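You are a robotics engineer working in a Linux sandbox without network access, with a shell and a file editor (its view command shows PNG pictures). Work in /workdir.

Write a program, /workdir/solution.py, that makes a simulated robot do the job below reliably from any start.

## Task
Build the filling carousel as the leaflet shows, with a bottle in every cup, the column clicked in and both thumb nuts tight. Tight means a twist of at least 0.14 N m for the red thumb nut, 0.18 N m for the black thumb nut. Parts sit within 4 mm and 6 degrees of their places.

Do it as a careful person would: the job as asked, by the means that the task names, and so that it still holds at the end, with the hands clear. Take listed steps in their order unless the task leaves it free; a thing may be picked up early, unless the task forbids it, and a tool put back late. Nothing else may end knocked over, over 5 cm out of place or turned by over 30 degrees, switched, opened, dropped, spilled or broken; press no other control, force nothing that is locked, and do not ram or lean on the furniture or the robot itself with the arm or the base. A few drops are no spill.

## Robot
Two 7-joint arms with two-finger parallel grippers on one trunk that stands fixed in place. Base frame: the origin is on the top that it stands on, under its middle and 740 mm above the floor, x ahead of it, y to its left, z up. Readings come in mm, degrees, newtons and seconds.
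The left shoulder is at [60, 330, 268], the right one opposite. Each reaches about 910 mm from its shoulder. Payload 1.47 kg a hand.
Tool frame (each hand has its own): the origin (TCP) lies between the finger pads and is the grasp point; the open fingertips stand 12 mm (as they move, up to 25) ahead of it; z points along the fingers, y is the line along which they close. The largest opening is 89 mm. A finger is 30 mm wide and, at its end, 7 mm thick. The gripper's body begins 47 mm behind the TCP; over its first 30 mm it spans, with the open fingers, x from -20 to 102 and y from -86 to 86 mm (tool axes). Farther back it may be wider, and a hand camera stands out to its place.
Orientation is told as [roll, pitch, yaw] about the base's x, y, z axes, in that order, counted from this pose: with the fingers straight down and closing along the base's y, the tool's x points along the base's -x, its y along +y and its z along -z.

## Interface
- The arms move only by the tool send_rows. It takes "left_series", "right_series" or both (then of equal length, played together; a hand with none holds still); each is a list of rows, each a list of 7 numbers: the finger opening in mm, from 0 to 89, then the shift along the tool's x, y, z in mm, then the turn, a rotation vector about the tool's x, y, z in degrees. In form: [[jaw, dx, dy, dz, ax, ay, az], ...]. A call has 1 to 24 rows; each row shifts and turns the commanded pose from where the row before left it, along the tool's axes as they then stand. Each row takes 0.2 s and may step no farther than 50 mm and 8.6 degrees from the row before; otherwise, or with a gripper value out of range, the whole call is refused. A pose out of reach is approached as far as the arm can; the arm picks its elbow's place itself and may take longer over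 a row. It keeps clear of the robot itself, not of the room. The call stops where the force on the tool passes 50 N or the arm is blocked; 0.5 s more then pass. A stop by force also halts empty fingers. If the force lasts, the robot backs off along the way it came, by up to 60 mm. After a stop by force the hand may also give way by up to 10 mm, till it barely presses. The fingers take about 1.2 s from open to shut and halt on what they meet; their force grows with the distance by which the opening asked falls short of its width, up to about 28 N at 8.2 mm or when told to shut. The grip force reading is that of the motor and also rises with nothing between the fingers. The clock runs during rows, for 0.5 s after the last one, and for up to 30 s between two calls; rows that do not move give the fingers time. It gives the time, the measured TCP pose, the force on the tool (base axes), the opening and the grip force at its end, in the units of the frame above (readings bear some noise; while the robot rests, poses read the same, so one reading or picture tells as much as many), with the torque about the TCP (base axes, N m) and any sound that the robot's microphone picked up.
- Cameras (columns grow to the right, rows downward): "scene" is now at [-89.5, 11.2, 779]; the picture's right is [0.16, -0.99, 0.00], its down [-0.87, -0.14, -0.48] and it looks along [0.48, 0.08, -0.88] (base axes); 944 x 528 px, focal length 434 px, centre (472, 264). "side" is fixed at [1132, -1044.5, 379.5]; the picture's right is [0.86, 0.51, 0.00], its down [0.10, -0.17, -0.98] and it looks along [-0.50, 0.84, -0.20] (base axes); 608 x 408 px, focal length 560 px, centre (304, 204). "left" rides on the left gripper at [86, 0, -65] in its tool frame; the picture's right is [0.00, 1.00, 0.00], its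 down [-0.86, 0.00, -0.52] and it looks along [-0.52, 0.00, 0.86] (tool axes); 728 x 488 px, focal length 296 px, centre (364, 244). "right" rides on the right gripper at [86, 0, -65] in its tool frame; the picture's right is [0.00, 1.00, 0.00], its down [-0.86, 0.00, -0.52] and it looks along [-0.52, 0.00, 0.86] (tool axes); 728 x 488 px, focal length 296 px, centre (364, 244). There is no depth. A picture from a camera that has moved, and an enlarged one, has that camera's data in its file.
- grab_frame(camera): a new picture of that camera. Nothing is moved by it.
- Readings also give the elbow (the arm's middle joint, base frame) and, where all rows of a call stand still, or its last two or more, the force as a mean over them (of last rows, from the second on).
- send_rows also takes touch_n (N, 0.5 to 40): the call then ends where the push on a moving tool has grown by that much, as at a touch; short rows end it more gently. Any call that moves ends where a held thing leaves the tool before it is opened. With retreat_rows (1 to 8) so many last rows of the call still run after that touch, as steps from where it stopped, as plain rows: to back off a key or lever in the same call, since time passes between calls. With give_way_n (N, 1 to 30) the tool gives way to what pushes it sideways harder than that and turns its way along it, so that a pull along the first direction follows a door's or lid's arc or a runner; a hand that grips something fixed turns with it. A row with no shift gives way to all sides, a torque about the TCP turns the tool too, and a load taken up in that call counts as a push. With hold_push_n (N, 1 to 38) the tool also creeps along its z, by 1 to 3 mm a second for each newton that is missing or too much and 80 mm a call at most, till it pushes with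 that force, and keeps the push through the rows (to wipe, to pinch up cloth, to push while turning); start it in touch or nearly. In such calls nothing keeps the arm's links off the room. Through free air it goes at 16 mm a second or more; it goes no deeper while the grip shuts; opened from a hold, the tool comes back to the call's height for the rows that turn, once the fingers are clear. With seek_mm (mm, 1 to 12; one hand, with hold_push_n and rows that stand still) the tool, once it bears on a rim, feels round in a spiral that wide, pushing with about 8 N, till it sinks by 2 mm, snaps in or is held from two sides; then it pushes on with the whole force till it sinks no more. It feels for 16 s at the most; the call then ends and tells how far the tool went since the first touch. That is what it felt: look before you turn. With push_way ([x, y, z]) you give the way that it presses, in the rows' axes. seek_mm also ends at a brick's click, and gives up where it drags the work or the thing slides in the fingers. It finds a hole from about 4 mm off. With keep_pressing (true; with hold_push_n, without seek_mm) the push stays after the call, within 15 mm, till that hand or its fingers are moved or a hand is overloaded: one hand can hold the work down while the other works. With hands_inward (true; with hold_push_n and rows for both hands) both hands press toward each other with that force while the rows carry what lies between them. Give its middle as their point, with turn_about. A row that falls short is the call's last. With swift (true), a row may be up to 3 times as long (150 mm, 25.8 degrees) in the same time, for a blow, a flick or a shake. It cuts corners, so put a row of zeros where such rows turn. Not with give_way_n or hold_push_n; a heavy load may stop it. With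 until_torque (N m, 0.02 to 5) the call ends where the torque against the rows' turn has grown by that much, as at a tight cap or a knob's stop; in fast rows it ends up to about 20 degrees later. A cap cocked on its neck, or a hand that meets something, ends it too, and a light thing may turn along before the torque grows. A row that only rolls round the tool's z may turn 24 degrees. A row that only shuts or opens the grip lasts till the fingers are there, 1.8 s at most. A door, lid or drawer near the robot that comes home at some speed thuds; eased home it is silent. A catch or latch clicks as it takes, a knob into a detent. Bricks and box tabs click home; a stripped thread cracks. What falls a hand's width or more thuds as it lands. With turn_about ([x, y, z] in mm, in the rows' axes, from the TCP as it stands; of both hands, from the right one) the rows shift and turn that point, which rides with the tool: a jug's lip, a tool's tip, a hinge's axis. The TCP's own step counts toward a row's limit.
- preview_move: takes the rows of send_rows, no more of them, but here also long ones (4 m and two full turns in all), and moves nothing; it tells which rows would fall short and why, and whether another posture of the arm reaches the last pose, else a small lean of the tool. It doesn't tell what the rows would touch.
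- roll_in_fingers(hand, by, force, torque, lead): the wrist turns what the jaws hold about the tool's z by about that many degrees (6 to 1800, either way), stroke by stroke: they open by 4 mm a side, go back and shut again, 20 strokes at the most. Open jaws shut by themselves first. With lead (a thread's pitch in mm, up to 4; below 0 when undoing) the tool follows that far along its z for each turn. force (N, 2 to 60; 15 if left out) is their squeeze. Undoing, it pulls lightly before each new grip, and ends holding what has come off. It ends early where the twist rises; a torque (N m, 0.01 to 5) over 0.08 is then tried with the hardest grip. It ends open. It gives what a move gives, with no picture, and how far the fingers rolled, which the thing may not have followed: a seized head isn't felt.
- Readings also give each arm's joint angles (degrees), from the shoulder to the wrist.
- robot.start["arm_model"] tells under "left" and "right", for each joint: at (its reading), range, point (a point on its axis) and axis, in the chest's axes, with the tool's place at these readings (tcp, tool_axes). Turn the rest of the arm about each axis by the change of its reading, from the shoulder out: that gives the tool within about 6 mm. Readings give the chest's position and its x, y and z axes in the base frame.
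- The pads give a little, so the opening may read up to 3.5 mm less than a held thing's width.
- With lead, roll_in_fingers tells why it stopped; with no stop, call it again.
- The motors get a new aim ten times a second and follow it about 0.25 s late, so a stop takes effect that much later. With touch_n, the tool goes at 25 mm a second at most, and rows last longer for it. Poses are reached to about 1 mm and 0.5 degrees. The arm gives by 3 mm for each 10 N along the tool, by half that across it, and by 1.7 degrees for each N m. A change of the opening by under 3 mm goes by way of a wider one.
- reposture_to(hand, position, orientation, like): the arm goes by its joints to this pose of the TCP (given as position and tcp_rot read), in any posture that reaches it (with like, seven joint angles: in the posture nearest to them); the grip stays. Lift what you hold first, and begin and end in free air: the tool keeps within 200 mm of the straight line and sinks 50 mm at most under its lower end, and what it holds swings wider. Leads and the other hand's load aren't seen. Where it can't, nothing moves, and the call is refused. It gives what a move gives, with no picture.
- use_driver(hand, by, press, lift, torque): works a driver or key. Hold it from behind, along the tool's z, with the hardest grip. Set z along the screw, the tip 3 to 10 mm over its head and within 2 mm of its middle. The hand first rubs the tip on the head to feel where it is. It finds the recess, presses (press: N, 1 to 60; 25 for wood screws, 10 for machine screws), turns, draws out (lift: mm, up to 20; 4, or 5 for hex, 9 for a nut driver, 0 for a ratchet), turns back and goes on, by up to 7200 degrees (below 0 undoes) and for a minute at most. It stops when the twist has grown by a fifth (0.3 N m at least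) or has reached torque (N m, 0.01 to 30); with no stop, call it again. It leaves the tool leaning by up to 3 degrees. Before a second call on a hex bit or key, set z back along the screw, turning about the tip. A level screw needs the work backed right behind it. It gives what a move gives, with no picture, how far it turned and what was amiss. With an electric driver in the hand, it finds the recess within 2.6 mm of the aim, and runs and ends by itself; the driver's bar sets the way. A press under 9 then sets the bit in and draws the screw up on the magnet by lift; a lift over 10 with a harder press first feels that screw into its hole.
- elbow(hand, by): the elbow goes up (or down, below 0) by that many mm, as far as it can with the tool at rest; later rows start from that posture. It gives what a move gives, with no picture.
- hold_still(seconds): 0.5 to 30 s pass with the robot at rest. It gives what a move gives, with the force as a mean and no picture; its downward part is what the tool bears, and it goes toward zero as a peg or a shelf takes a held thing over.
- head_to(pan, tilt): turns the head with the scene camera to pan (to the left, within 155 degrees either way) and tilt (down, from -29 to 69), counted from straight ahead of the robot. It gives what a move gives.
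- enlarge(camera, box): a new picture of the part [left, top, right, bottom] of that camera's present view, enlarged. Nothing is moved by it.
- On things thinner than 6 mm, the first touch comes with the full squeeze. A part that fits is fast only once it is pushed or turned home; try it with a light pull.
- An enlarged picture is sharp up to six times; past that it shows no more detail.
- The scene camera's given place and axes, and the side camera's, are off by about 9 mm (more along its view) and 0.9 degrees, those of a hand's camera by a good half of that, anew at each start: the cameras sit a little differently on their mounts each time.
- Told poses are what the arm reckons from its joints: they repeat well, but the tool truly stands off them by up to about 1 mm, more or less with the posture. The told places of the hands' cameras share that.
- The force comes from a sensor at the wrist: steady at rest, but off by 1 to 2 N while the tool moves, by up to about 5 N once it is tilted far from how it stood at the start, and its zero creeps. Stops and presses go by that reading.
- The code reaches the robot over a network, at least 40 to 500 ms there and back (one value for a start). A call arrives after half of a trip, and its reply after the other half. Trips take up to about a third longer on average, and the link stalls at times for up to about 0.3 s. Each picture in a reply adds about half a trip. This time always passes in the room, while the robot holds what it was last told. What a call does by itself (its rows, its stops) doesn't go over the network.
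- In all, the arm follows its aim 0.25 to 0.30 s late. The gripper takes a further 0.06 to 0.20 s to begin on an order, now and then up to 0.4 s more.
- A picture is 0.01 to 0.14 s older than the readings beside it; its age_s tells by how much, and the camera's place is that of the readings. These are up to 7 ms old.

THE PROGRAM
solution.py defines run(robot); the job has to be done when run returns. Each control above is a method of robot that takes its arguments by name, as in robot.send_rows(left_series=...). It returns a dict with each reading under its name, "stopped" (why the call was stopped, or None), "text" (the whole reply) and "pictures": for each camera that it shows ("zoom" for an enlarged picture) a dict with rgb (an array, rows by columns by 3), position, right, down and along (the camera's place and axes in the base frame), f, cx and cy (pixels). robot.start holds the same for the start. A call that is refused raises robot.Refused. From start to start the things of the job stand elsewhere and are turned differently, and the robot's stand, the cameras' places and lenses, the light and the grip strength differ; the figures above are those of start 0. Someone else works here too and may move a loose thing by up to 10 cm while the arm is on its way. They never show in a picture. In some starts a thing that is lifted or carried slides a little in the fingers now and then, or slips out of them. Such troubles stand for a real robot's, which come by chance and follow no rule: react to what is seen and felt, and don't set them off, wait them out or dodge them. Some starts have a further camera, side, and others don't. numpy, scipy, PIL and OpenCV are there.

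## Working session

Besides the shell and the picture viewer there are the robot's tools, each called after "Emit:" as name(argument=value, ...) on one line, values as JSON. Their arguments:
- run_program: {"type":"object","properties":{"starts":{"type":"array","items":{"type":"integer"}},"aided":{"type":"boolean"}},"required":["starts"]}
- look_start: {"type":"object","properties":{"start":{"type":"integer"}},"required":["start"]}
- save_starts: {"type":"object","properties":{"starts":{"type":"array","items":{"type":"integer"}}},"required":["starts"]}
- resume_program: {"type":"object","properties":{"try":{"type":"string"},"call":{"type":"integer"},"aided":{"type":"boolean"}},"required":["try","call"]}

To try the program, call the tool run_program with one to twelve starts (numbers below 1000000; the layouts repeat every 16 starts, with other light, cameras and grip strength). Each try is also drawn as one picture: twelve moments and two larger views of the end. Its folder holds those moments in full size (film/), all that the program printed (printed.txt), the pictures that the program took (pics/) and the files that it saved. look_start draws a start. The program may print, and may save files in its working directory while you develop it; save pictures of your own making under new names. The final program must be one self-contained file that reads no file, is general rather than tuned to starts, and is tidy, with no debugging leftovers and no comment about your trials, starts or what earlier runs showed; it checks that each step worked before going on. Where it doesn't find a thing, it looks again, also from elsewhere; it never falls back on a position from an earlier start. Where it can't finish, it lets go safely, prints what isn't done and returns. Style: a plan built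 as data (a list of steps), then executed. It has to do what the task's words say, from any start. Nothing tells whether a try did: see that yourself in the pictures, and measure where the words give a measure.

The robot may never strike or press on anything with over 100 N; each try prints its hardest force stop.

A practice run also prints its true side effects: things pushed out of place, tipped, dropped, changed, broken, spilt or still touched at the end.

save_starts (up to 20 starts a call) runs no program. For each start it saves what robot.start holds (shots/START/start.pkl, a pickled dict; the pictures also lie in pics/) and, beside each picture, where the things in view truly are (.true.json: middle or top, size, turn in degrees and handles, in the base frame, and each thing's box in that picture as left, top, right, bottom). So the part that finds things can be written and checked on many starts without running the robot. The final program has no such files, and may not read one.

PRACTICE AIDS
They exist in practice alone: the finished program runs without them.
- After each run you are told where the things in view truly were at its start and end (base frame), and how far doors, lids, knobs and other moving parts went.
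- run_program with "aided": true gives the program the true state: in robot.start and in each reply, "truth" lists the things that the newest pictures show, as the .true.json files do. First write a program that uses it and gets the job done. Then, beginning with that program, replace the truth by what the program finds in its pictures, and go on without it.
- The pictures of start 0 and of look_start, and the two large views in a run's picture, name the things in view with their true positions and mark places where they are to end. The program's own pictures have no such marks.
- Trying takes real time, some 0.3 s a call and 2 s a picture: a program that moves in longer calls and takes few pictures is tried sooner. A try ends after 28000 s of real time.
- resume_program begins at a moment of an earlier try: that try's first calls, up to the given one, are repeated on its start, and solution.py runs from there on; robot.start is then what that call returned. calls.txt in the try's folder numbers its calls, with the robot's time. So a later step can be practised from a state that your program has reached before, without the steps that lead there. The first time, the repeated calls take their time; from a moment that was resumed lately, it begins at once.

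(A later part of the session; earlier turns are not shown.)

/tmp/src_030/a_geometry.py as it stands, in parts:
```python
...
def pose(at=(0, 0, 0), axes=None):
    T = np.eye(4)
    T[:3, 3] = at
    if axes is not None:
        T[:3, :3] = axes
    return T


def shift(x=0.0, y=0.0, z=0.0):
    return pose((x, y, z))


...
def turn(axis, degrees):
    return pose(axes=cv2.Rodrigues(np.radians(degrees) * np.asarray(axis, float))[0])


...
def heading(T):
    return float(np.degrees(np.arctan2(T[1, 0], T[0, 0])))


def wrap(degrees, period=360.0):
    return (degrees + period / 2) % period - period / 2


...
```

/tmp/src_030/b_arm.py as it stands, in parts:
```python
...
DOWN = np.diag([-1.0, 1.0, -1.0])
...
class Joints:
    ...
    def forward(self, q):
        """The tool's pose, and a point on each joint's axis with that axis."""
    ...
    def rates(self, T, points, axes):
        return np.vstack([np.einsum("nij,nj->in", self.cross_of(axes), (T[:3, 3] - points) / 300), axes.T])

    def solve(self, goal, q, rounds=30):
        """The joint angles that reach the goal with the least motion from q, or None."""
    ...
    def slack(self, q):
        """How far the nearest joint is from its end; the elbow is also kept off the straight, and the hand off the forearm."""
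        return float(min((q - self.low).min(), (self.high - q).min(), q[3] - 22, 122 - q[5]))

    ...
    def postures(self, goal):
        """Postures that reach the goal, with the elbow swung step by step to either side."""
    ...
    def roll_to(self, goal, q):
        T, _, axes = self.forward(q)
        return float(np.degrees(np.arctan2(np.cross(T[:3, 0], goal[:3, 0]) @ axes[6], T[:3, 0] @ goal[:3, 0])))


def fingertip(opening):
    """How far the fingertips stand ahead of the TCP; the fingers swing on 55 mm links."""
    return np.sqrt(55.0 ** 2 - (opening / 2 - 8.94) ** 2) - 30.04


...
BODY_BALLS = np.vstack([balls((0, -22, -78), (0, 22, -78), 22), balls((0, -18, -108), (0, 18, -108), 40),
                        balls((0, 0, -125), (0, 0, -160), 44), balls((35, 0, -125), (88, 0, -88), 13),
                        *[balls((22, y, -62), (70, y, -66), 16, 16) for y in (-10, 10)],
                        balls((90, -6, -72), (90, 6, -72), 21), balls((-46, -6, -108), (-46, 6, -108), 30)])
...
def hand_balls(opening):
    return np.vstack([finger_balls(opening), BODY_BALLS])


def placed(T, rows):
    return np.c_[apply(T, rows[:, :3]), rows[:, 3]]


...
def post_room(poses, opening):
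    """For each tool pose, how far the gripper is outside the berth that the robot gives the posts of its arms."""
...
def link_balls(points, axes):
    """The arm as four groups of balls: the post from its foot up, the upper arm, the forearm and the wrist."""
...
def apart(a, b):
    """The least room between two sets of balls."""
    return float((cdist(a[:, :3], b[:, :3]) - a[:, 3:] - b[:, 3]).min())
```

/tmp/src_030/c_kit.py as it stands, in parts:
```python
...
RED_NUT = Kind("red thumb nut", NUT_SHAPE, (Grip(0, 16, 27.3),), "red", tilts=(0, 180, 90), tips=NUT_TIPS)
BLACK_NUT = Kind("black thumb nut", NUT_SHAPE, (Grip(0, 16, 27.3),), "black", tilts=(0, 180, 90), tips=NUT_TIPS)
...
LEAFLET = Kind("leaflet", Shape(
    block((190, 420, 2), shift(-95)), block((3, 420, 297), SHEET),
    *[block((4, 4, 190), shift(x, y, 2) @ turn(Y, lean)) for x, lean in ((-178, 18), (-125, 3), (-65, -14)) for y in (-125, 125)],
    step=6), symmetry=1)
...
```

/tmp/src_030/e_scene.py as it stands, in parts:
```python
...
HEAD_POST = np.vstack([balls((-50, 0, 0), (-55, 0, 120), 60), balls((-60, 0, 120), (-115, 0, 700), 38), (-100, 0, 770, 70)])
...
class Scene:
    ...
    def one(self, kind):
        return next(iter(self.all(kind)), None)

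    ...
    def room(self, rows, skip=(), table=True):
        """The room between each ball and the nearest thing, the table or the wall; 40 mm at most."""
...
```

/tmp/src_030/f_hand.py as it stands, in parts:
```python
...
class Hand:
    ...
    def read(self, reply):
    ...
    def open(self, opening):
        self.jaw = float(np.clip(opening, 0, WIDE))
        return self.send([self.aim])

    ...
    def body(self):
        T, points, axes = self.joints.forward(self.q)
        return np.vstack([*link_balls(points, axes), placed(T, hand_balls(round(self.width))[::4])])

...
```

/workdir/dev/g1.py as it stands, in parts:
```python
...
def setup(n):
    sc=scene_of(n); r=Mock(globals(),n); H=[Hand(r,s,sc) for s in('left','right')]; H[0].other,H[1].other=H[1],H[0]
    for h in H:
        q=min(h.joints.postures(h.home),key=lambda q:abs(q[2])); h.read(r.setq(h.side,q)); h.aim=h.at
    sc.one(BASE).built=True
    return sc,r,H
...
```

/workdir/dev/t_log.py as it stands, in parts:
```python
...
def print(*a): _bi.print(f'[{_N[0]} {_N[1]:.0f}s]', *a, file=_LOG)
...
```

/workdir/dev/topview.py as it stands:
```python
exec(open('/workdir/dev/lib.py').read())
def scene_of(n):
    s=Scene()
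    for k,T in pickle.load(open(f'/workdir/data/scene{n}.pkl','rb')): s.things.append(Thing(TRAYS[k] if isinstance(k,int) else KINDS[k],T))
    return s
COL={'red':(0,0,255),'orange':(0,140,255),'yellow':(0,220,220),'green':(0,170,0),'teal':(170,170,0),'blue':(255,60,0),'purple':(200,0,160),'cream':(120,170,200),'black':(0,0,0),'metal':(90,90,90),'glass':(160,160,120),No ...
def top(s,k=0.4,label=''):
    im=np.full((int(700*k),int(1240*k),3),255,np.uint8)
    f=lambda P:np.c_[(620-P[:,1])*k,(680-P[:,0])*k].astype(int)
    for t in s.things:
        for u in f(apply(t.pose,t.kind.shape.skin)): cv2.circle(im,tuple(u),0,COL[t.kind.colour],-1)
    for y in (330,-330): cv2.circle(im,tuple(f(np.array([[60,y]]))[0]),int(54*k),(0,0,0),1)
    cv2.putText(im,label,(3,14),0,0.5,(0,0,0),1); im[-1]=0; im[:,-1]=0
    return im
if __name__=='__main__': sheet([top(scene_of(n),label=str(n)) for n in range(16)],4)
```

```bash
cd /workdir; cat > dev/g7.py <<'EOF'
# best margins for a nut in the dead zone: g7.py layout x,y ...
import sys; _a=sys.argv; sys.argv=['x']; __name__='x'
exec(open('/workdir/dev/g1.py').read())
def parts(h,q,tool):
    T,points,axes=h.joints.forward(q); post,upper,fore,wrist=link_balls(points,axes); hand=placed(T,np.vstack([tool[tool[:,3]>10],tool[tool[:,3]<=10][::8]]))
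    M=np.vstack([upper,fore,wrist,hand])
    return dict(other=apart(M,h.other.body())-20,head=apart(M,HEAD_POST)-20,hp=apart(hand,post)-16,fp=apart(np.vstack([fore,wrist]),post)-34,hu=apart(np.vstack([wrist,hand]),upper)-30,
      scene=float(h.scene.room(np.vstack([upper,fore,wrist])).min())-6)
def tool_at(p,az,lean,flip,z=2.0,dx=0):
    tip=fingertip(27.3)
    return shift(p[0],p[1],0)@turn(Z,az)@shift(dx,0,z+15*abs(np.sin(np.radians(lean))))@turn(Y,lean)@pose(axes=DOWN)@turn(Z,180*flip)@shift(z=-tip)
if _a[0].endswith('g7.py'):
  sc,r,H=setup(int(_a[1])); t=sc.one(RED_NUT); tool=hand_balls(34); print('leaflet',sc.one(LEAFLET).pose[:3,3],heading(sc.one(LEAFLET).pose),[h.q.round() for h in H])
  for p in _a[2:]:
    p=[float(x) for x in p.split(',')]; t.pose=shift(*p[:2],0)
    for h in H:
        out=[]
        for az,lean,flip in itertools.product(range(0,360,12),range(0,61,6),(0,1)):
            T=tool_at(p,az,lean,flip); pr=post_room(T,34)[0]
            if pr<0: continue
            tr=sc.room(placed(T,BODY_BALLS),[t]).min()
            if tr<3: continue
            for q in h.joints.postures(T):
                d=parts(h,q,tool); out.append((min(v for k,v in d.items() if k!='other' or h.side=='right'),az,lean,flip,pr,tr,q,d))
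        out.sort(key=lambda o:-o[0]); print(p,h.side)
        seen=set()
        for m,az,lean,flip,pr,tr,q,d in out:
            if (az,lean,flip) in seen: continue
            seen.add((az,lean,flip)); print('  ',round(m),az,lean,flip,'post',round(pr),'tool',round(tr),q.round(),{k:round(v) for k,v in d.items()})
            if len(seen)>5: break
EOF
export OMP_NUM_THREADS=1; time python dev/g7.py 9 89,-209 71,-224 68,-243
```

```text
leaflet [259.59  36.25   1.17] -0.13084095831205939 [array([ -22.,  -22.,   -0.,  126.,    0.,   75., -112.]), array([ -22.,  -22.,   -0.,  127.,   -0.,   75., -112.])]
[89.0, -209.0] left
   7 144 36 1 post 13 tool 15 [ 48.  39.  53. 123. -92.  57. -53.] {'other': 17, 'head': 7, 'hp': 364, 'fp': 212, 'hu': 194, 'scene': 8}
   6 144 36 0 post 15 tool 40 [ 48.  39.  53. 123. -92.  57. 127.] {'other': 19, 'head': 6, 'hp': 364, 'fp': 212, 'hu': 194, 'scene': 8}
   5 156 36 0 post 1 tool 40 [ 50.  44.  55. 117. -87.  68. 133.] {'other': 8, 'head': 5, 'hp': 382, 'fp': 222, 'hu': 210, 'scene': 21}
   -4 144 30 0 post 11 tool 40 [105.  26. -13. 124. -56.  24. 108.] {'other': 15, 'head': 5, 'hp': 372, 'fp': 209, 'hu': 211, 'scene': -4}
   -4 144 30 1 post 9 tool 27 [105.  26. -13. 124. -55.  24. -72.] {'other': 15, 'head': 5, 'hp': 367, 'fp': 209, 'hu': 211, 'scene': -4}
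   -7 132 36 0 post 29 tool 39 [ 72.  25.  21. 127. -91.  31. 124.] {'other': 16, 'head': -2, 'hp': 346, 'fp': 204, 'hu': 210, 'scene': -7}
[89.0, -209.0] right
   15 156 42 0 post 5 tool 40 [-166.  -40.  -84.  167.  -57.   83. -167.] {'other': 273, 'head': 24, 'hp': 15, 'fp': 48, 'hu': 54, 'scene': 34}
   13 144 36 1 post 13 tool 15 [109. -14.   2. 173. -22.  55. -15.] {'other': 284, 'head': 13, 'hp': 21, 'fp': 26, 'hu': 34, 'scene': 32}
   13 144 36 0 post 15 tool 40 [109. -14.   2. 173. -23.  55. 165.] {'other': 284, 'head': 13, 'hp': 23, 'fp': 26, 'hu': 34, 'scene': 32}
   11 156 54 0 post 11 tool 25 [-165.   14.  -64.  163.  -13.   60.  162.] {'other': 311, 'head': 11, 'hp': 21, 'fp': 69, 'hu': 74, 'scene': 11}
   6 108 36 1 post 34 tool 10 [ 23. -26.  79. 165.  20.  59. -31.] {'other': 210, 'head': 18, 'hp': 28, 'fp': 63, 'hu': 13, 'scene': 6}
   6 108 36 0 post 24 tool 10 [ 23. -26.  79. 165.  20.  59. 149.] {'other': 209, 'head': 18, 'hp': 17, 'fp': 63, 'hu': 13, 'scene': 6}
[71.0, -224.0] left
   13 144 30 0 post 4 tool 40 [ 59.  35.  40. 118. -78.  47. 119.] {'other': -5, 'head': 18, 'hp': 389, 'fp': 221, 'hu': 211, 'scene': 13}
   12 144 30 1 post 2 tool 27 [ 82.  28.  14. 119. -66.  35. -66.] {'other': 1, 'head': 13, 'hp': 385, 'fp': 219, 'hu': 211, 'scene': 12}
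   5 132 36 1 post 15 tool 15 [ 75.  27.  20. 123. -88.  33. -58.] {'other': 4, 'head': 5, 'hp': 360, 'fp': 211, 'hu': 211, 'scene': 10}
   5 132 36 0 post 12 tool 40 [ 75.  27.  20. 123. -88.  33. 122.] {'other': -3, 'head': 5, 'hp': 363, 'fp': 211, 'hu': 211, 'scene': 10}
   3 144 36 1 post 7 tool 15 [ 52.  41.  52. 119. -91.  59. -53.] {'other': 2, 'head': 3, 'hp': 382, 'fp': 219, 'hu': 206, 'scene': 19}
   2 144 36 0 post 9 tool 40 [ 52.  41.  53. 119. -91.  59. 127.] {'other': 0, 'head': 2, 'hp': 382, 'fp': 219, 'hu': 206, 'scene': 19}
[71.0, -224.0] right
   10 144 42 0 post 14 tool 40 [-165.  -36.  -86.  165.  -48.   78. -163.] {'other': 264, 'head': 12, 'hp': 10, 'fp': 58, 'hu': 57, 'scene': 34}
   8 108 36 1 post 21 tool 15 [ 37. -22.  69. 168.  17.  59. -25.] {'other': 227, 'head': 11, 'hp': 14, 'fp': 50, 'hu': 8, 'scene': 14}
   8 156 48 0 post 3 tool 38 [-146.  -29.  -93.  164.  -46.   78. -166.] {'other': 276, 'head': 15, 'hp': 8, 'fp': 56, 'hu': 59, 'scene': 9}
   6 144 36 1 post 7 tool 15 [164. -23. -54. 172. -38.  64.   3.] {'other': 290, 'head': 25, 'hp': 6, 'fp': 29, 'hu': 35, 'scene': 34}
   5 132 36 1 post 15 tool 15 [109. -13.   1. 171. -15.  56.  -9.] {'other': 274, 'head': 5, 'hp': 8, 'fp': 33, 'hu': 45, 'scene': 31}
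   4 144 36 0 post 9 tool 40 [115. -15.   2. 174. -18.  56. 168.] {'other': 304, 'head': 25, 'hp': 4, 'fp': 22, 'hu': 31, 'scene': 34}
[68.0, -243.0] left
   -10 108 30 1 post 6 tool 27 [ 117.   30.  -27.  131.  -11.   -7. -145.] {'other': -9, 'head': -8, 'hp': 354, 'fp': 193, 'hu': 214, 'scene': -10}
   -13 132 48 0 post 0 tool 38 [  89.   29.   11.  122. -101.   40.  139.] {'other': -3, 'head': -13, 'hp': 364, 'fp': 214, 'hu': 211, 'scene': 34}
   -14 120 36 1 post 1 tool 15 [101.  28. -12. 121. -90.  12. -62.] {'other': -11, 'head': 14, 'hp': 362, 'fp': 216, 'hu': 210, 'scene': -14}
   -15 96 36 1 post 8 tool 15 [ 106.   31.  -19.  135.  -11.  -21. -159.] {'other': -3, 'head': -7, 'hp': 345, 'fp': 181, 'hu': 212, 'scene': -15}
   -16 96 24 1 post 1 tool 26 [110.  29. -15. 126.  36.   3. 158.] {'other': -7, 'head': -16, 'hp': 356, 'fp': 206, 'hu': 213, 'scene': -8}
   -18 96 30 1 post 9 tool 20 [ 98.  28.  -2. 130.  32. -10. 160.] {'other': -5, 'head': -18, 'hp': 349, 'fp': 194, 'hu': 213, 'scene': -2}
[68.0, -243.0] right
   -4 108 36 1 post 5 tool 15 [ 50. -22.  57. 172.  15.  59. -21.] {'other': 246, 'head': 21, 'hp': -4, 'fp': 33, 'hu': 1, 'scene': 13}
   -4 96 36 1 post 8 tool 15 [ 34. -27.  69. 170.  25.  62. -25.] {'other': 235, 'head': 42, 'hp': 0, 'fp': 40, 'hu': -4, 'scene': -1}
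   -7 120 36 1 post 1 tool 15 [154. -22. -55. 172. -30.  63.  10.] {'other': 266, 'head': 14, 'hp': -7, 'fp': 32, 'hu': 40, 'scene': -2}
   -12 96 54 0 post 9 tool 9 [161.  23. -62. 155.  17.  71. 160.] {'other': 189, 'head': -12, 'hp': 15, 'fp': 92, 'hu': 64, 'scene': 4}
   -19 108 48 0 post 7 tool 35 [  13.   23.   80.  160.  -28.   71. -162.] {'other': 216, 'head': -19, 'hp': 6, 'fp': 77, 'hu': 24, 'scene': -12}
   -22 84 36 1 post 11 tool 3 [ 26. -26.  68. 170.  27.  63. -22.] {'other': 233, 'head': 56, 'hp': 4, 'fp': 42, 'hu': -3, 'scene': -22}
real	0m6.416s
user	0m6.159s
sys	0m0.082s
```

```bash
cd /workdir; cat > /tmp/q.py <<'EOF'
import sys; sys.argv=['x','9']
exec(open('/workdir/dev/g7.py').read())
sc,r,H=setup(9); t=sc.one(RED_NUT); tool=hand_balls(34); h=H[1]
print(h.joints.low,h.joints.high)
def wide(J,goal,n=16):
    toward = goal[:3, 3] - 220 * goal[:3, 2] - J.points[1]
    seed = np.array([J.axes[0][2] * np.degrees(np.arctan2(toward[1], toward[0])), 0, 0, 115, 0, 70, 0]); seed[6] = J.roll_to(goal, seed)
    middle = J.solve(goal, seed)
    if middle is None: return []
    found=[middle]
    for sense in (-1,1):
        q, way = middle, sense * np.array([-1, 0, 1, 0, 0, 0, 0])
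        for _ in range(n):
            idle = np.linalg.svd(J.rates(*J.forward(q)))[2][-1]; way = idle * np.sign(idle @ way); q = J.solve(goal, q + 14 * way, rounds=6)
            if q is None: break
            found.append(q)
    return [wrap(q) * (1, 1, 1, 0, 1, 1, 1) + q * (0, 0, 0, 1, 0, 0, 0) for q in found]
for p in [(89,-209),(71,-224),(68,-243)]:
  t.pose=shift(*p,0); print(p)
  for az,lean,flip in itertools.product(range(-24,25,8),range(46,80,8),(0,1)):
    T=tool_at(p,az,lean,flip); pr=post_room(T,34)[0]; tr=sc.room(placed(T,tool),[t]).min()
    if pr<-1 or tr<1: continue
    out=[(min(min(parts(h,q,tool).values()),h.joints.slack(q)),q) for q in wide(h.joints,T)]
    if out:
        m,q=max(out,key=lambda o:o[0]); print('  ',az,lean,flip,round(pr),round(tr),round(m),q.round(),{k:round(v) for k,v in parts(h,q,tool).items()},h.joints.forward(q)[1][3].round())
EOF
export OMP_NUM_THREADS=1; time python /tmp/q.py
```

```text
[-175. -116. -175.   -3. -175.  -95. -175.] [175. 118. 175. 181. 175. 178. 175.]
(89, -209)
(71, -224)
(68, -243)
real	0m1.330s
user	0m1.158s
sys	0m0.105s
```

```bash
cd /workdir; sed -i 's/    if pr<-1 or tr<1: continue/    if lean==62 and az in(-16,-8,0): print(az,flip,round(pr),round(tr),len(wide(h.joints,T)))\n    if pr<-1 or tr<1: continue/' /tmp/q.py; export OMP_NUM_THREADS=1; time python /tmp/q.py; python - <<'EOF'
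import sys; sys.argv=['x','9']
exec(open('/workdir/dev/g7.py').read())
sc,r,H=setup(9)
for t in sc.things: print(t.kind.name,t.middle.round())
EOF
```

```text
[-175. -116. -175.   -3. -175.  -95. -175.] [175. 118. 175. 181. 175. 178. 175.]
(89, -209)
-16 0 -2 3 33
-16 1 -3 -40 33
-8 0 9 -6 33
-8 1 7 -40 33
0 0 19 -22 33
0 1 18 -40 33
(71, -224)
-16 0 -25 -8 33
-16 1 -26 -40 33
-8 0 -14 3 33
-8 1 -16 -40 33
0 0 -4 -2 33
0 1 -5 -40 33
(68, -243)
-16 0 -37 -9 33
-16 1 -38 -40 33
-8 0 -26 -8 33
-8 1 -28 -40 33
0 0 -16 3 33
0 1 -18 -40 33
base [412. -12.  31.]
leaflet [163.  36. 130.]
tray [424. 322.  16.]
tray [ 425. -246.   10.]
turntable [ 491. -355.   27.]
funnel arm [376. 410.  23.]
spacer tube [517. 161.  36.]
strainer [610. 281.   9.]
lid [491. 504.  12.]
red thumb nut [ 186. -231.    8.]
thrust ring [ 370. -326.   16.]
index pin [ 589. -224.   23.]
funnel [272. 521.  28.]
column [ 299. -245.   21.]
black thumb nut [ 202. -292.    8.]
bottle [394. 266.  44.]
bottle [449. 137.  41.]
bottle [467. 368.  44.]
bottle [547. 391.  44.]
bottle [482. 282.  44.]
bottle [580.  79.  41.]
real	0m2.996s
user	0m1.678s
sys	0m0.084s
```

```bash
cd /workdir; cat > dev/g8.py <<'EOF'
# coverage map: g8.py layout
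import sys; _b=sys.argv; sys.argv=['x']
exec(open('/workdir/dev/g7.py').read())
sc,r,H=setup(int(_b[1])); t=sc.one(RED_NUT); sc.things.remove(sc.one(BLACK_NUT)); h=H[int(_b[2])]
def best(p):
    t.pose=shift(*p,0); C=[]
    for az,lean,flip in itertools.product(range(0,360,8),range(20,61,5),(0,1)):
        u=min((11-1.5-15*np.sin(np.radians(lean)))/np.tan(np.radians(lean)),8)
        T=tool_at(p,az,lean,flip,1.5,u); pr,op=max((post_room(T,op)[0],op) for op in (34,48,62))
        if pr>0.5: C.append((az,lean,flip,T,pr,op))
    res=(-99,)
    for az,lean,flip,T,pr,op in C:
        if abs(wrap(az-np.degrees(np.arctan2(p[1]+330,p[0]-60))))>75: continue
        if sc.room(placed(T,hand_balls(op)),[t],table=False).min()<3: continue
        for q in h.joints.postures(T)[::2]:
            d=parts(h,q,hand_balls(op)); d.pop('hp'); m=min(d.values())
            if m>res[0]: res=(m,az,lean,min(d,key=d.get))
            if m<res[0]-40: break
        if res[0]>15: break
    return res
for x in range(140,29,-12):
    print(x,' '.join(('%3d%s%-3d'%(b[0],b[3][:2],b[1]) if len(b)>1 else '   --   ') for b in [best((x,y)) if np.hypot(x-60,y+330)>60 else (0,) for y in range(-192,-330,-14)]),flush=True)
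EOF
export OMP_NUM_THREADS=1; (time python dev/g8.py 9 0 > /tmp/l.txt) 2>&1 | grep real & (time python dev/g8.py 9 1 > /tmp/r.txt) 2>&1 | grep real; wait; python -c "print('    '+' '.join('%8d'%y for y in range(-192,-330,-14)))"; cat /tmp/l.txt; echo; cat /tmp/r.txt
```

```text
real	0m52.128s
real	1m4.332s
        -192     -206     -220     -234     -248     -262     -276     -290     -304     -318
140    --    -28he128  27ot344  16ot344  18ot0    18ot8    15ot24   16sc32    9ot32    2ot8  
128    --    -12he136  15ot344  18ot352  15ot8    11ot16   11ot24    8ot24    3ot24   -8ot8  
116 -17sc120 -10sc136  -6he136   9ot352   6ot8     1ot16   -6ot32   -9ot32     --       --   
104 -14he120  -1sc144   0sc136   2ot352  -3ot8   -15ot24     --       --       --       --   
92 -19sc104  -3he144  -3he136  -6he128 -13sc104    --       --       --       --       --   
80 -16sc128  -1he136  -2sc144  -6sc136 -10ot104 -42sc80     --       --       --       --   
68  -5he144  -1he152  -1sc144  -4ot136  -7he104 -13sc88     --       --       --       --   
56  -9sc128  -3he128   0sc136  -5sc128 -10he88  -14sc96     --       --       --       --   
44  -7he88   -8he120  -5he128  -3he128  -5he120 -10ot96     --       --       --       --   
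32 -10he88  -12sc96   -9sc80   -5he112  -5he112 -10sc104    --       --       --       --   

140    --    -15sc128  34sc344  19fp336  18fp0    15fp0    29fp0    28fp0    27fp0    26fp0  
128    --      4hu128  22fp344  20fp344  19fp0    16fp0    18fp0    16fp8    15fp16   30fp8  
116 -30sc120   3sc136  10he136  20fp352  30sc0    17fp8    16fp24   13sc32     --       --   
104   3hu120  16sc144   4he120  34sc352  29sc0     0sc24     --       --       --       --   
92   6sc120  13he144  15he136  12he136   4sc112    --       --       --       --       --   
80  10hu128  21fp152  24he144  15sc128  -8sc96  -42sc80     --       --       --       --   
68  21fp152  21he144  15fp144  21he136   2sc112 -21hu88     --       --       --       --   
56  19fp152  15fp144  19sc136  19he136  16hu112 -21hu96     --       --       --       --   
44  15he144  18sc136  18he136  20sc128  19he128  11he104    --       --       --       --   
32  21fp152  22fp144  20sc128  15he104  18he128  21fp120    --       --       --       --   
```

```bash
cd /workdir; cp -r src /tmp/src_031_before; grep -n "PLAY\|by_a_post\|post_room\|swing_way" src/*.py dev/t_log.py | cut -c1-190; cat dev/ed.py; cat dev/t_log.py
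```

```text
src/b_arm.py:146:def post_room(poses, opening):
src/f_hand.py:15:def by_a_post(T):
src/f_hand.py:16:    return post_room(T, 40)[0] < 20
src/f_hand.py:67:        if not by_a_post(T):
src/f_hand.py:234:    def swing_way(self, q, tool):
src/f_hand.py:253:            way = self.swing_way(q, tool)
src/h_grasp.py:7:PLAY = 3.5
src/h_grasp.py:45:    rows = placed_all(tools[keep], np.vstack([hand_balls(round(grip.width + 2 * k)) for k in (2, PLAY + 1)]))
src/h_grasp.py:76:    rows = np.vstack([padded_hand(group.grip.width)[::3], padded_hand(group.grip.width + 2 * PLAY)])
src/h_grasp.py:84:            berth = post_room(tools[some], group.grip.width + 2 * PLAY)
src/h_grasp.py:98:    return [backed(T, back + 45), backed(T, back), T, backed(T, back + 45) if by_a_post(T) else raised(T, 40)]
src/h_grasp.py:108:    tool = hand_balls(round(grip.width + 2 * PLAY))
src/h_grasp.py:115:    opening = grip.width + 2 * PLAY
src/h_grasp.py:119:        if hand.swing_way(q, hand_balls(round(opening))):
src/i_work.py:30:    enough = min(room(PLAY) - 0.3, 2.5)
src/i_work.py:31:    return width + 2 * next((play for play in (10, 7, 5) if room(play) >= enough and not by_a_post(poses[-1])), PLAY)
src/i_work.py:261:    hand.open(max(hand.jaw, hand.grip.width + 2 * PLAY))
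def sub(f,a,b,n=1):
    s=open(f).read(); assert s.count(a)>=1,(f,a); assert n==0 or s.count(a)==n,(f,a,s.count(a)); open(f,'w').write(s.replace(a,b))
def cut(f,a,b,new):
    s=open(f).read(); i=s.index(a); j=s.index(b,i) if b else len(s); open(f,'w').write(s[:i]+new+s[j:])
A,B,C,D,E,F,G,H,I,J=('/workdir/src/'+n+'.py' for n in 'a_geometry b_arm c_kit d_vision e_scene f_hand g_find h_grasp i_work j_plan'.split()); L='/workdir/dev/t_log.py'


# ======== dev logging (not part of the solution)
import pickle as _pk, time as _tm, builtins as _bi, os as _os
_LOG = open('log.txt', 'w', buffering=1); _N = [0, 0.0]
np.set_printoptions(precision=1, suppress=True, linewidth=200)
def print(*a): _bi.print(f'[{_N[0]} {_N[1]:.0f}s]', *a, file=_LOG)
class _Robot:
    def __init__(s, r): s.r = r; s.start = r.start; s.Refused = r.Refused; s.truth = r.start.get('truth')
    def __getattr__(s, name):
        f = getattr(s.r, name)
        def g(**k):
            try: rep = f(**k)
            except s.Refused as e:
                print('REFUSED', name, e); raise
            _N[0] += 1; _N[1] = rep.get('time_s', _N[1])
            if rep.get('truth'): s.truth = rep['truth']
            h = k.get('hand') or ('left' if 'left_series' in k else 'right')
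            opt = ' '.join(f'{a[:5]}={b if not isinstance(b,float) else round(b,2)}' for a, b in k.items() if a in ('touch_n', 'hold_push_n', 'torque', 'until_torque'))
            words = [l for l in rep.get('text', '').split('\n') if l and not any(l.startswith(w) for w in ('left_', 'right_', 'time_s', 'chest', 'head pan', 'truth', 'left joints', 'right joints'))]
            words = ' / '.join(words).replace('the force on the tool changed by as much as was asked', 'TOUCH').replace("; the commanded pose now lies on the row's line, as far along as the tool got", '').replace('; the commanded pose is now the measured one', '').replace('stopped in row', 'row').replace(' tool went since the first touch', '')
            if 'short' in words: print('  SHORT', name, words[:300])
            elif name in ('send_rows', 'roll_in_fingers', 'reposture_to', 'hold_still') and (opt or rep['stopped'] or 'heard' in words):
                print('  ' if 'heard' in words or rep['stopped'] and 'TOUCH' not in words else '    ', name[:4], h[0], opt, '|', words[:300], '| F', np.array(rep[h + '_force']), 'w', rep[h + '_width'], 'at', np.array(rep[h + '_position']))
            return rep
        return g
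def _wrap(name, before=None, after=None):
    f = globals()[name]
    def g(*a, **k):
        st = before(*a, **k) if before else None; t0 = _tm.process_time()
        r = f(*a, **k)
        if after: after(st, r, _tm.process_time() - t0, *a, **k)
        return r
    globals()[name] = g
_S = {}
_look = Hand.look
def _look2(self, box=None):
    v = _look(self, box); v.n = _N[0]; _S['view'] = v; _S['hands'] = (self, self.other) if self.sign > 0 else (self.other, self)
    _os.makedirs('views', exist_ok=True)
    cv2.imwrite(f'views/{_N[0]}.png', v.rgb[..., ::-1], [cv2.IMWRITE_PNG_COMPRESSION, 1])
    _pk.dump(dict(side=self.side, told=v.told, f=v.f, centre=v.centre, blockers=v.blockers, mount=self.camera.mount, white=self.camera.white, at=self.at, width=self.width, q=self.q,
                  things=_things(self.scene), load=self.scene.things.index(self.load) if self.load else None, truth=self.robot.truth), open(f'views/{_N[0]}.pkl', 'wb'))
    return v
Hand.look = _look2
def _things(scene): return [(TRAYS.index(t.kind) if t.kind in TRAYS else t.kind.name, t.pose, t.built) for t in scene.things]
def _err(thing):
    tr = _S['hands'][0].robot.truth
    if not tr: return ''
    tr = tr['things'] if isinstance(tr, dict) else tr
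    key = thing.kind.name.replace('funnel arm', 'l arm').replace('funnel', 'r funnel')
    c = [np.array(t['centre']) - thing.middle for t in tr if key in t['name']]
    return 'err ' + str(min(c, key=np.linalg.norm)) if c else ''
def _d(A, B, kind):
    return np.r_[apply(B, kind.shape.middle) - apply(A, kind.shape.middle), rotation_vector(B[:3, :3] @ A[:3, :3].T)]
_wrap('survey', None, lambda st, r, t, scene, hands: print('survey', f'{t:.0f}cpu', [k.name for k in PARTS if len(scene.all(k)) < k.count], [h.camera.mount for h in hands]))
_wrap('choose_grasp', None, lambda st, g, t, hand, thing, *a, **k: print('==', thing.kind.name, thing.middle.round(), f't{angle(thing.pose[:3,2],Z):.0f}', hand.side, g and f'cost {g.cost:.1f} w{g.grip.width} slant {angle((thing.pose@g.tool)[:3,2],-Z):.0f} tip {apply(g.tool,fingertip(g.grip.width)*Z)}', f'{t:.0f}cpu'))
_wrap('track', lambda scene, thing, views: thing.pose, lambda st, r, t, scene, thing, views: print('     track', _d(st, thing.pose, thing.kind), '%.2f %.2f' % likeness(views[-1:], thing.kind, thing.pose, scene.hider(thing))))
_wrap('check_hold', lambda hand, *a: hand.hold, lambda st, r, t, hand, *a: print('     hold' if r < 1.5 else ' SLID', hand.load.kind.name, _d(st, hand.hold, hand.load.kind), 'w', hand.width, _err(hand.load), 'g', -hand.at[2, :3], '%.2f %.2f' % likeness([_S['view']], hand.load.kind, hand.load.pose, hand.scene.hider(hand.load))))
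_wrap('check_base', lambda hand, onto: (hand.scene.one(BASE).pose, onto.pose), lambda st, r, t, hand, onto: print('     base', _d(st[0], hand.scene.one(BASE).pose, BASE)[[0, 1, 5]], 'onto', _d(st[1], onto.pose, onto.kind)))
_wrap('sink', None, lambda st, r, t, hand, T: print('     sink', round(r, 1)))
_wrap('seek', lambda hand, push: hand.at, lambda st, r, t, hand, push: None)
_wrap('tighten', None, lambda st, r, t, hand, twist: print('   tighten', r, _S.pop('mz', None)))
_mv = Hand.move
def _mv2(self, *a, **k):
    r = _mv(self, *a, **k)
    if self.jaw == 0 and not self.load: _S.setdefault('mz', []).append(float(self.moment[2]))
    return r
Hand.move = _mv2
def _seat(st, r, t, scene, thing, views):
    hid = scene.hider(thing); T = fit(views, thing.kind.shape, thing.pose, (0.5, 0.5, 0.25, 0.7, 0.7, 2), hid, (4, 2, 1, 0.6))
    print('     sits' if r else ' DOUBT', thing.kind.name, _d(thing.pose, T, thing.kind), '%.2f %.2f' % likeness(views, thing.kind, T, hid), _err(thing))
_wrap('sits', None, _seat)
_wrap('find_base_again', lambda scene, hand: scene.one(BASE).pose, lambda st, r, t, scene, hand: print('base again', _d(st, scene.one(BASE).pose, BASE)))
_wrap('take_stock', lambda scene, *a: {t: t.pose for t in scene.things}, lambda st, r, t, scene, *a: print('stock', f'{t:.0f}cpu', 'gone', [x.kind.name for x in st if x not in scene.things], 'new', [(x.kind.name, x.middle.round().tolist(), round(angle(x.pose[:3, 2], Z))) for x in scene.things if x not in st], 'missing', [k.name for k in PARTS if len(scene.all(k)) < k.count]))
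_wrap('put_down', lambda hand, *a: hand.load, lambda st, r, t, *a: print('put down', st.middle.round(), round(angle(st.pose[:3, 2], Z))))
_run = run
def run(robot):
    t0 = _tm.time()
    try: _run(_Robot(robot))
    except Exception:
        import traceback; print(traceback.format_exc()); _bi.print('CRASH', traceback.format_exc()[-300:])
    import resource
    print('END', _N)
    _bi.print('calls', _N[0], 'sim', round(_N[1]), 'cpu', round(_tm.process_time()), 'real', round(_tm.time() - t0), 'MB', resource.getrusage(0).ru_maxrss // 1000)
```

```bash
cd /workdir; sed -n '/^def views_round/,$p' src/g_find.py; cat dev/t_res.py
```

```text
def views_round(hand, point, radius, distance, yaws=(0, 90, 180, 270)):
    """Views of a ball from those sides that the hand can reach."""
    views = []
    hand.clear_view()
    for yaw in yaws:
        T = upright(0, 0, 0, yaw * hand.sign)
        with suppress(Trouble):
            hand.travel(shift(*(point - apply(T @ CAMERA, distance * Z))) @ T)
            views.append(hand.look(hand.box_round(point, radius)))
    return views


def find_leaflet(robot):
    """The pose of the leaflet's stand, from the head's camera."""
    stances, picture = [turn(Z, yaw) for yaw in np.arange(-6, 6.1, 1.5)], robot.start["pictures"]["scene"]
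    for pan in (0, 15, -15):
        views = [View(picture, Camera("scene"))]
        for _, T in search(views, LEAFLET.shape, stances, grid((200, -170), (330, 170), 4), 1):
            T = fit(views, LEAFLET.shape, T, (20, 20, 0.5, 0.3, 0.3, 5), reaches=(10, 5, 3))
            if agreement(views, LEAFLET.shape, T)[0] > 0.5 * LIKELY:
                return T
        robot.head_to(pan=pan, tilt=62)
        picture = robot.grab_frame(camera="scene")["pictures"]["scene"]
    raise Trouble("the leaflet's stand was not found")


def refit_leaflet(scene, views):
    """Fits the leaflet's stand to the views, and tells their cameras what its sheet hides."""
    leaflet = scene.one(LEAFLET)
    leaflet.pose = fit(views, LEAFLET.shape, leaflet.pose, (15, 15, 0, 0, 0, 3), reaches=(12, 6, 3, 2))
    for view in views:
        view.camera.screen = placed(leaflet.pose, SHEET_BALLS)
        view.update()


def meet_base(hand):
    """Finds the base with this hand, and gives the views that it took."""
    views = []
    for aside in (0, 70, -70):
        views += tour(hand, [(x, y + aside, z, yaw) for x, y, z, yaw in BASE_VIEWS])
        hand.base = calibrate(views) if views else None
        if hand.base is not None:
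            return views
    raise Trouble("the base was not found")


def survey(scene, hands):
    """Looks over the table with both hands and enters all that stands there in the scene."""
    unseen = Thing(UNSEEN, np.eye(4))
    scene.things += [Thing(LEAFLET, find_leaflet(hands[0].robot)), unseen]
    for hand in hands:
        hand.go(raised(hand.at, max(300 - hand.at[2, 3], 5)))
    sides, views = [], []
    for hand in hands:
        hand.other.park()
        sides.append(tour(hand, SIDE_VIEWS, far=True))
        views += sides[-1] + meet_base(hand)
    for view in views:
        view.update()
    scene.things.remove(unseen)
    scene.things.append(Thing(BASE, hands[1].base, built=True))
    refit_leaflet(scene, views)
    for kind, hand, side in zip(TRAYS, hands, sides):
        near, far = sorted((130 * hand.sign, 450 * hand.sign))
        scene.things.append(Thing(kind, find_fixture(side[::2], kind, (370, near), (500, far), scene.hider())))
    rack = apply(scene.one(TRAYS[1]).pose, grid((-140, -20), (-110, 20), 3))
    for kind, spots in [(COLUMN, rack), *((kind, grid(*TABLE, 3)) for kind in PARTS)]:
        enter(scene, kind, at_rest(scene, views, kind, spots, scene.missing(kind)), scene.missing(kind))


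def take_stock(scene, views, spots):
    """Brings the loose parts of the scene up to date with new views, and searches the spots for those that are missing."""
    for thing in scene.loose():
        near = best_views(views, apply(thing.pose, thing.kind.shape.skin[::5]), 4)
        hidden = scene.hider(thing)
        if agreement(near, thing.kind.shape, thing.pose, hidden)[1] > 1.2:
            T = settle(scene, near, thing.kind, thing.pose, hidden, spread=(4, 4, 3, 4, 4, 5))
            if likeness(near, thing.kind, T, hidden)[0] > 0.9 * LIKELY:
                thing.pose = T
            else:
                scene.things.remove(thing)
    for kind in PARTS:
        for _ in range(scene.missing(kind)):
            enter(scene, kind, fallen(scene, views, kind, spots), 1)


def look_round(scene, hands, point):
    """Looks from four sides at the part of the table round a point."""
    hand = hands[int(point[1] < 0)]
    hand.other.park()
    x, y = np.clip(point[:2], (330, -480), (560, 480))
    views = tour(hand, [(x, y * hand.sign, 270, yaw) for yaw in (0, 90, 180, 270)], far=True)
    if point[0] < 260:
        views += views_round(hand, point, 130, 360, (150, 180, 210, 240))
    if views:
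        take_stock(scene, views, grid(np.maximum(point[:2] - 150, TABLE[0]), np.minimum(point[:2] + 150, TABLE[1]), 3))


def look_everywhere(scene, hands):
    """Looks over the whole table again, from other standpoints than the first time."""
    views = []
    for hand in hands:
        hand.other.park()
        views += tour(hand, OTHER_VIEWS, far=True)
    take_stock(scene, views, grid(*TABLE, 3))


def find_base_again(scene, hand):
    """Looks for the base round where it stood, and moves all that is built on it along."""
    base = scene.one(BASE)
    hand.other.park()
    views = views_round(hand, base.middle, 250, 420)
    stances = [shift(*-base.pose[:3, 3]) @ base.pose @ turn(Z, yaw) for yaw in range(-45, 46, 3)]
    found = search(views, BASE.shape, stances, grid(base.pose[:2, 3] - 120, base.pose[:2, 3] + 120, 4), 4) if views else []
    poses = [fit(views, BASE.shape, T, (15, 15, 0, 0, 0, 4), reaches=(8, 4, 2, 1)) for _, T in found]
    T = max(poses, key=lambda T: agreement(views, BASE.shape, T)[0], default=None)
    if T is None or agreement(views, BASE.shape, T)[0] < 0.8 * LIKELY:
        raise Lost("the base was not found again", base)
    hand.other.base = T @ inverse(hand.base) @ hand.other.base
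    hand.base = T
    scene.move_base(T)

# ======== dev: go on from a logged moment (RES_RUN, RES_CALL); RES_DO(scene, hands, plan) replaces the rest if given
import glob as _gl
def survey(scene, hands):
    ns = sorted(int(_os.path.basename(f)[:-4]) for f in _gl.glob(f'/workdir/runs/{RES_RUN}/views/*.pkl'))
    ds = [_pk.load(open(f'/workdir/runs/{RES_RUN}/views/{n}.pkl', 'rb')) for n in ns]
    K = {k.name: k for k in (*PARTS, BASE, LEAFLET)}
    d = next((d for n, d in zip(ns, ds) if n >= RES_VIEW), ds[-1])
    scene.things = [Thing(TRAYS[k] if isinstance(k, int) else K[k], T, b) for k, T, b in d['things']]
    s0 = _pk.load(open(f'/workdir/shots/{int(RES_RUN.split("start")[1]) % 16}/start.pkl', 'rb'))
    r = hands[0].robot; r.start = dict(r.start); r.start['pictures'] = {}
    for h in hands:
        m = [d for d in ds if d['side'] == h.side][-1]; h.camera.mount, h.camera.white = m['mount'], m['white']
        h.camera.screen = placed(scene.one(LEAFLET).pose, SHEET_BALLS); h.joints = Joints(s0, h.side); h.jaw = min(h.width, WIDE)
        r.start['pictures'][h.side] = r.grab_frame(camera=h.side)['pictures'][h.side]
        own = [d for n, d in zip(ns, ds) if d['side'] == h.side and n <= max(RES_VIEW, 70)][-1]
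        h.base = next((T for k, T, b in own['things'] if k == 'base'), scene.one(BASE).pose)
    _S['hands'] = hands
    for kind in PARTS:
        for step, thing in zip([s for s in _S['plan'] if s.kind is kind], [t for t in scene.all(kind) if t.built]): step.part = thing
    if RES_DO: RES_DO(scene, hands, _S['plan'])
_mp = make_plan
def make_plan():
    _S['plan'] = _mp(); return _S['plan']
```

```bash
cd /workdir; grep -n "tool_balls\|\.postures(\|link_room\|can_go_on\|\.arch(\|\.line(\|passes(\|tool_room" src/*.py | cut -c1-170; sed -n '/^def chain/,/^$/p;/^def between/,/^$/p;/^def gap/,/^$/p;/^def wrap/,/^$/p' src/a_geometry.py; sed -n '/^def tour/,/^def views_round/p' src/g_find.py; sed -n 1,22p src/a_geometry.py
```

```text
src/f_hand.py:141:    def tool_balls(self, opening=None, load=None, hold=None):
src/f_hand.py:150:    def link_room(self, postures, tool):
src/f_hand.py:164:    def tool_room(self, poses, tool, skip=()):
src/f_hand.py:169:    def passes(self, poses, postures, tool, skip=()):
src/f_hand.py:171:        rooms = self.tool_room(poses, tool, skip)
src/f_hand.py:176:        ends = self.link_room(postures[:1], tool)
src/f_hand.py:177:        return (rooms >= need).all() and self.link_room(postures[::2] + postures[-1:], tool) >= min(LINK_ROOM, ends - 2)
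src/f_hand.py:186:        if postures and self.passes([start, *poses], [q, *postures], tool, skip):
src/f_hand.py:210:            end = self.line(q, way, tool, skip)
src/f_hand.py:211:            if end is not None and self.can_go_on(end, then, tool):
src/f_hand.py:215:    def can_go_on(self, q, then, tool):
src/f_hand.py:217:        return bool(postures) and self.link_room([q, *postures[1::2], postures[-1]], tool) >= LINK_ROOM
src/f_hand.py:222:            return (-min(self.link_room([q], tool), 25) - 0.5 * min(self.joints.slack(q), 30)
src/f_hand.py:224:        return (q for q in sorted(self.joints.postures(goal), key=cost) if self.can_go_on(q, then, tool))
src/f_hand.py:239:            return self.passes([self.joints.forward(q)[0] for q in postures], postures, tool)
src/f_hand.py:247:        tool = self.tool_balls()
src/f_hand.py:249:        way = self.arch(self.q, goal, tool, then) if self.load or (near and posture is None) else None
src/f_hand.py:252:        for q in itertools.chain([] if posture is None else [posture], self.postures(goal, tool, then)):
src/f_hand.py:256:        way = self.arch(self.q, goal, tool, then)
src/h_grasp.py:109:    if hand.tool_room(chain(poses[0], poses[1:], 8, 8), tool, [thing]).min() > 0.5:
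src/h_grasp.py:110:        yield from itertools.islice(hand.postures(poses[0], tool, poses[1:]), 3)
def gap(A, B):
    return float(np.linalg.norm(A[:3, 3] - B[:3, 3]))

def wrap(degrees, period=360.0):
    return (degrees + period / 2) % period - period / 2

def between(A, B, share):
    return nudge(A, difference(A, B) * share)

def chain(start, goals, step, swing):
    """Poses along straight lines through the goals, at most step mm and swing degrees apart."""
    poses = []
    for A, B in zip([start, *goals], goals):
        whole = difference(A, B)
        n = max(1, int(np.ceil(max(np.linalg.norm(whole[:3]) / step, np.linalg.norm(whole[3:]) / swing))))
        poses += [nudge(A, whole * k / n) for k in range(1, n + 1)]
    return poses

def tour(hand, standpoints, far=False):
    """Views from those of the standpoints that the hand can reach; with far, also enlarged ones of the distance."""
    height, width = hand.robot.start["pictures"][hand.side]["rgb"].shape[:2]
    views = []
    hand.clear_view()
    for x, y, z, yaw in standpoints:
        with suppress(Trouble):
            hand.travel(upright(x, y * hand.sign, z, yaw * hand.sign))
            views.append(hand.look())
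            if far:
                views.append(hand.look([int(0.206 * width), 0, int(0.794 * width), int(0.588 * height)]))
    return views


def views_round(hand, point, radius, distance, yaws=(0, 90, 180, 270)):
import copy
import itertools
from collections.abc import Callable
from contextlib import suppress
from dataclasses import dataclass
from functools import cached_property, lru_cache

import cv2
import numpy as np
from scipy.spatial.distance import cdist
from scipy.spatial.transform import Rotation

X, Y, Z = np.eye(3)


# ---------------------------------------------------------------- poses (4 x 4, mm and degrees)

def pose(at=(0, 0, 0), axes=None):
    T = np.eye(4)
    T[:3, 3] = at
    if axes is not None:
        T[:3, :3] = axes
```

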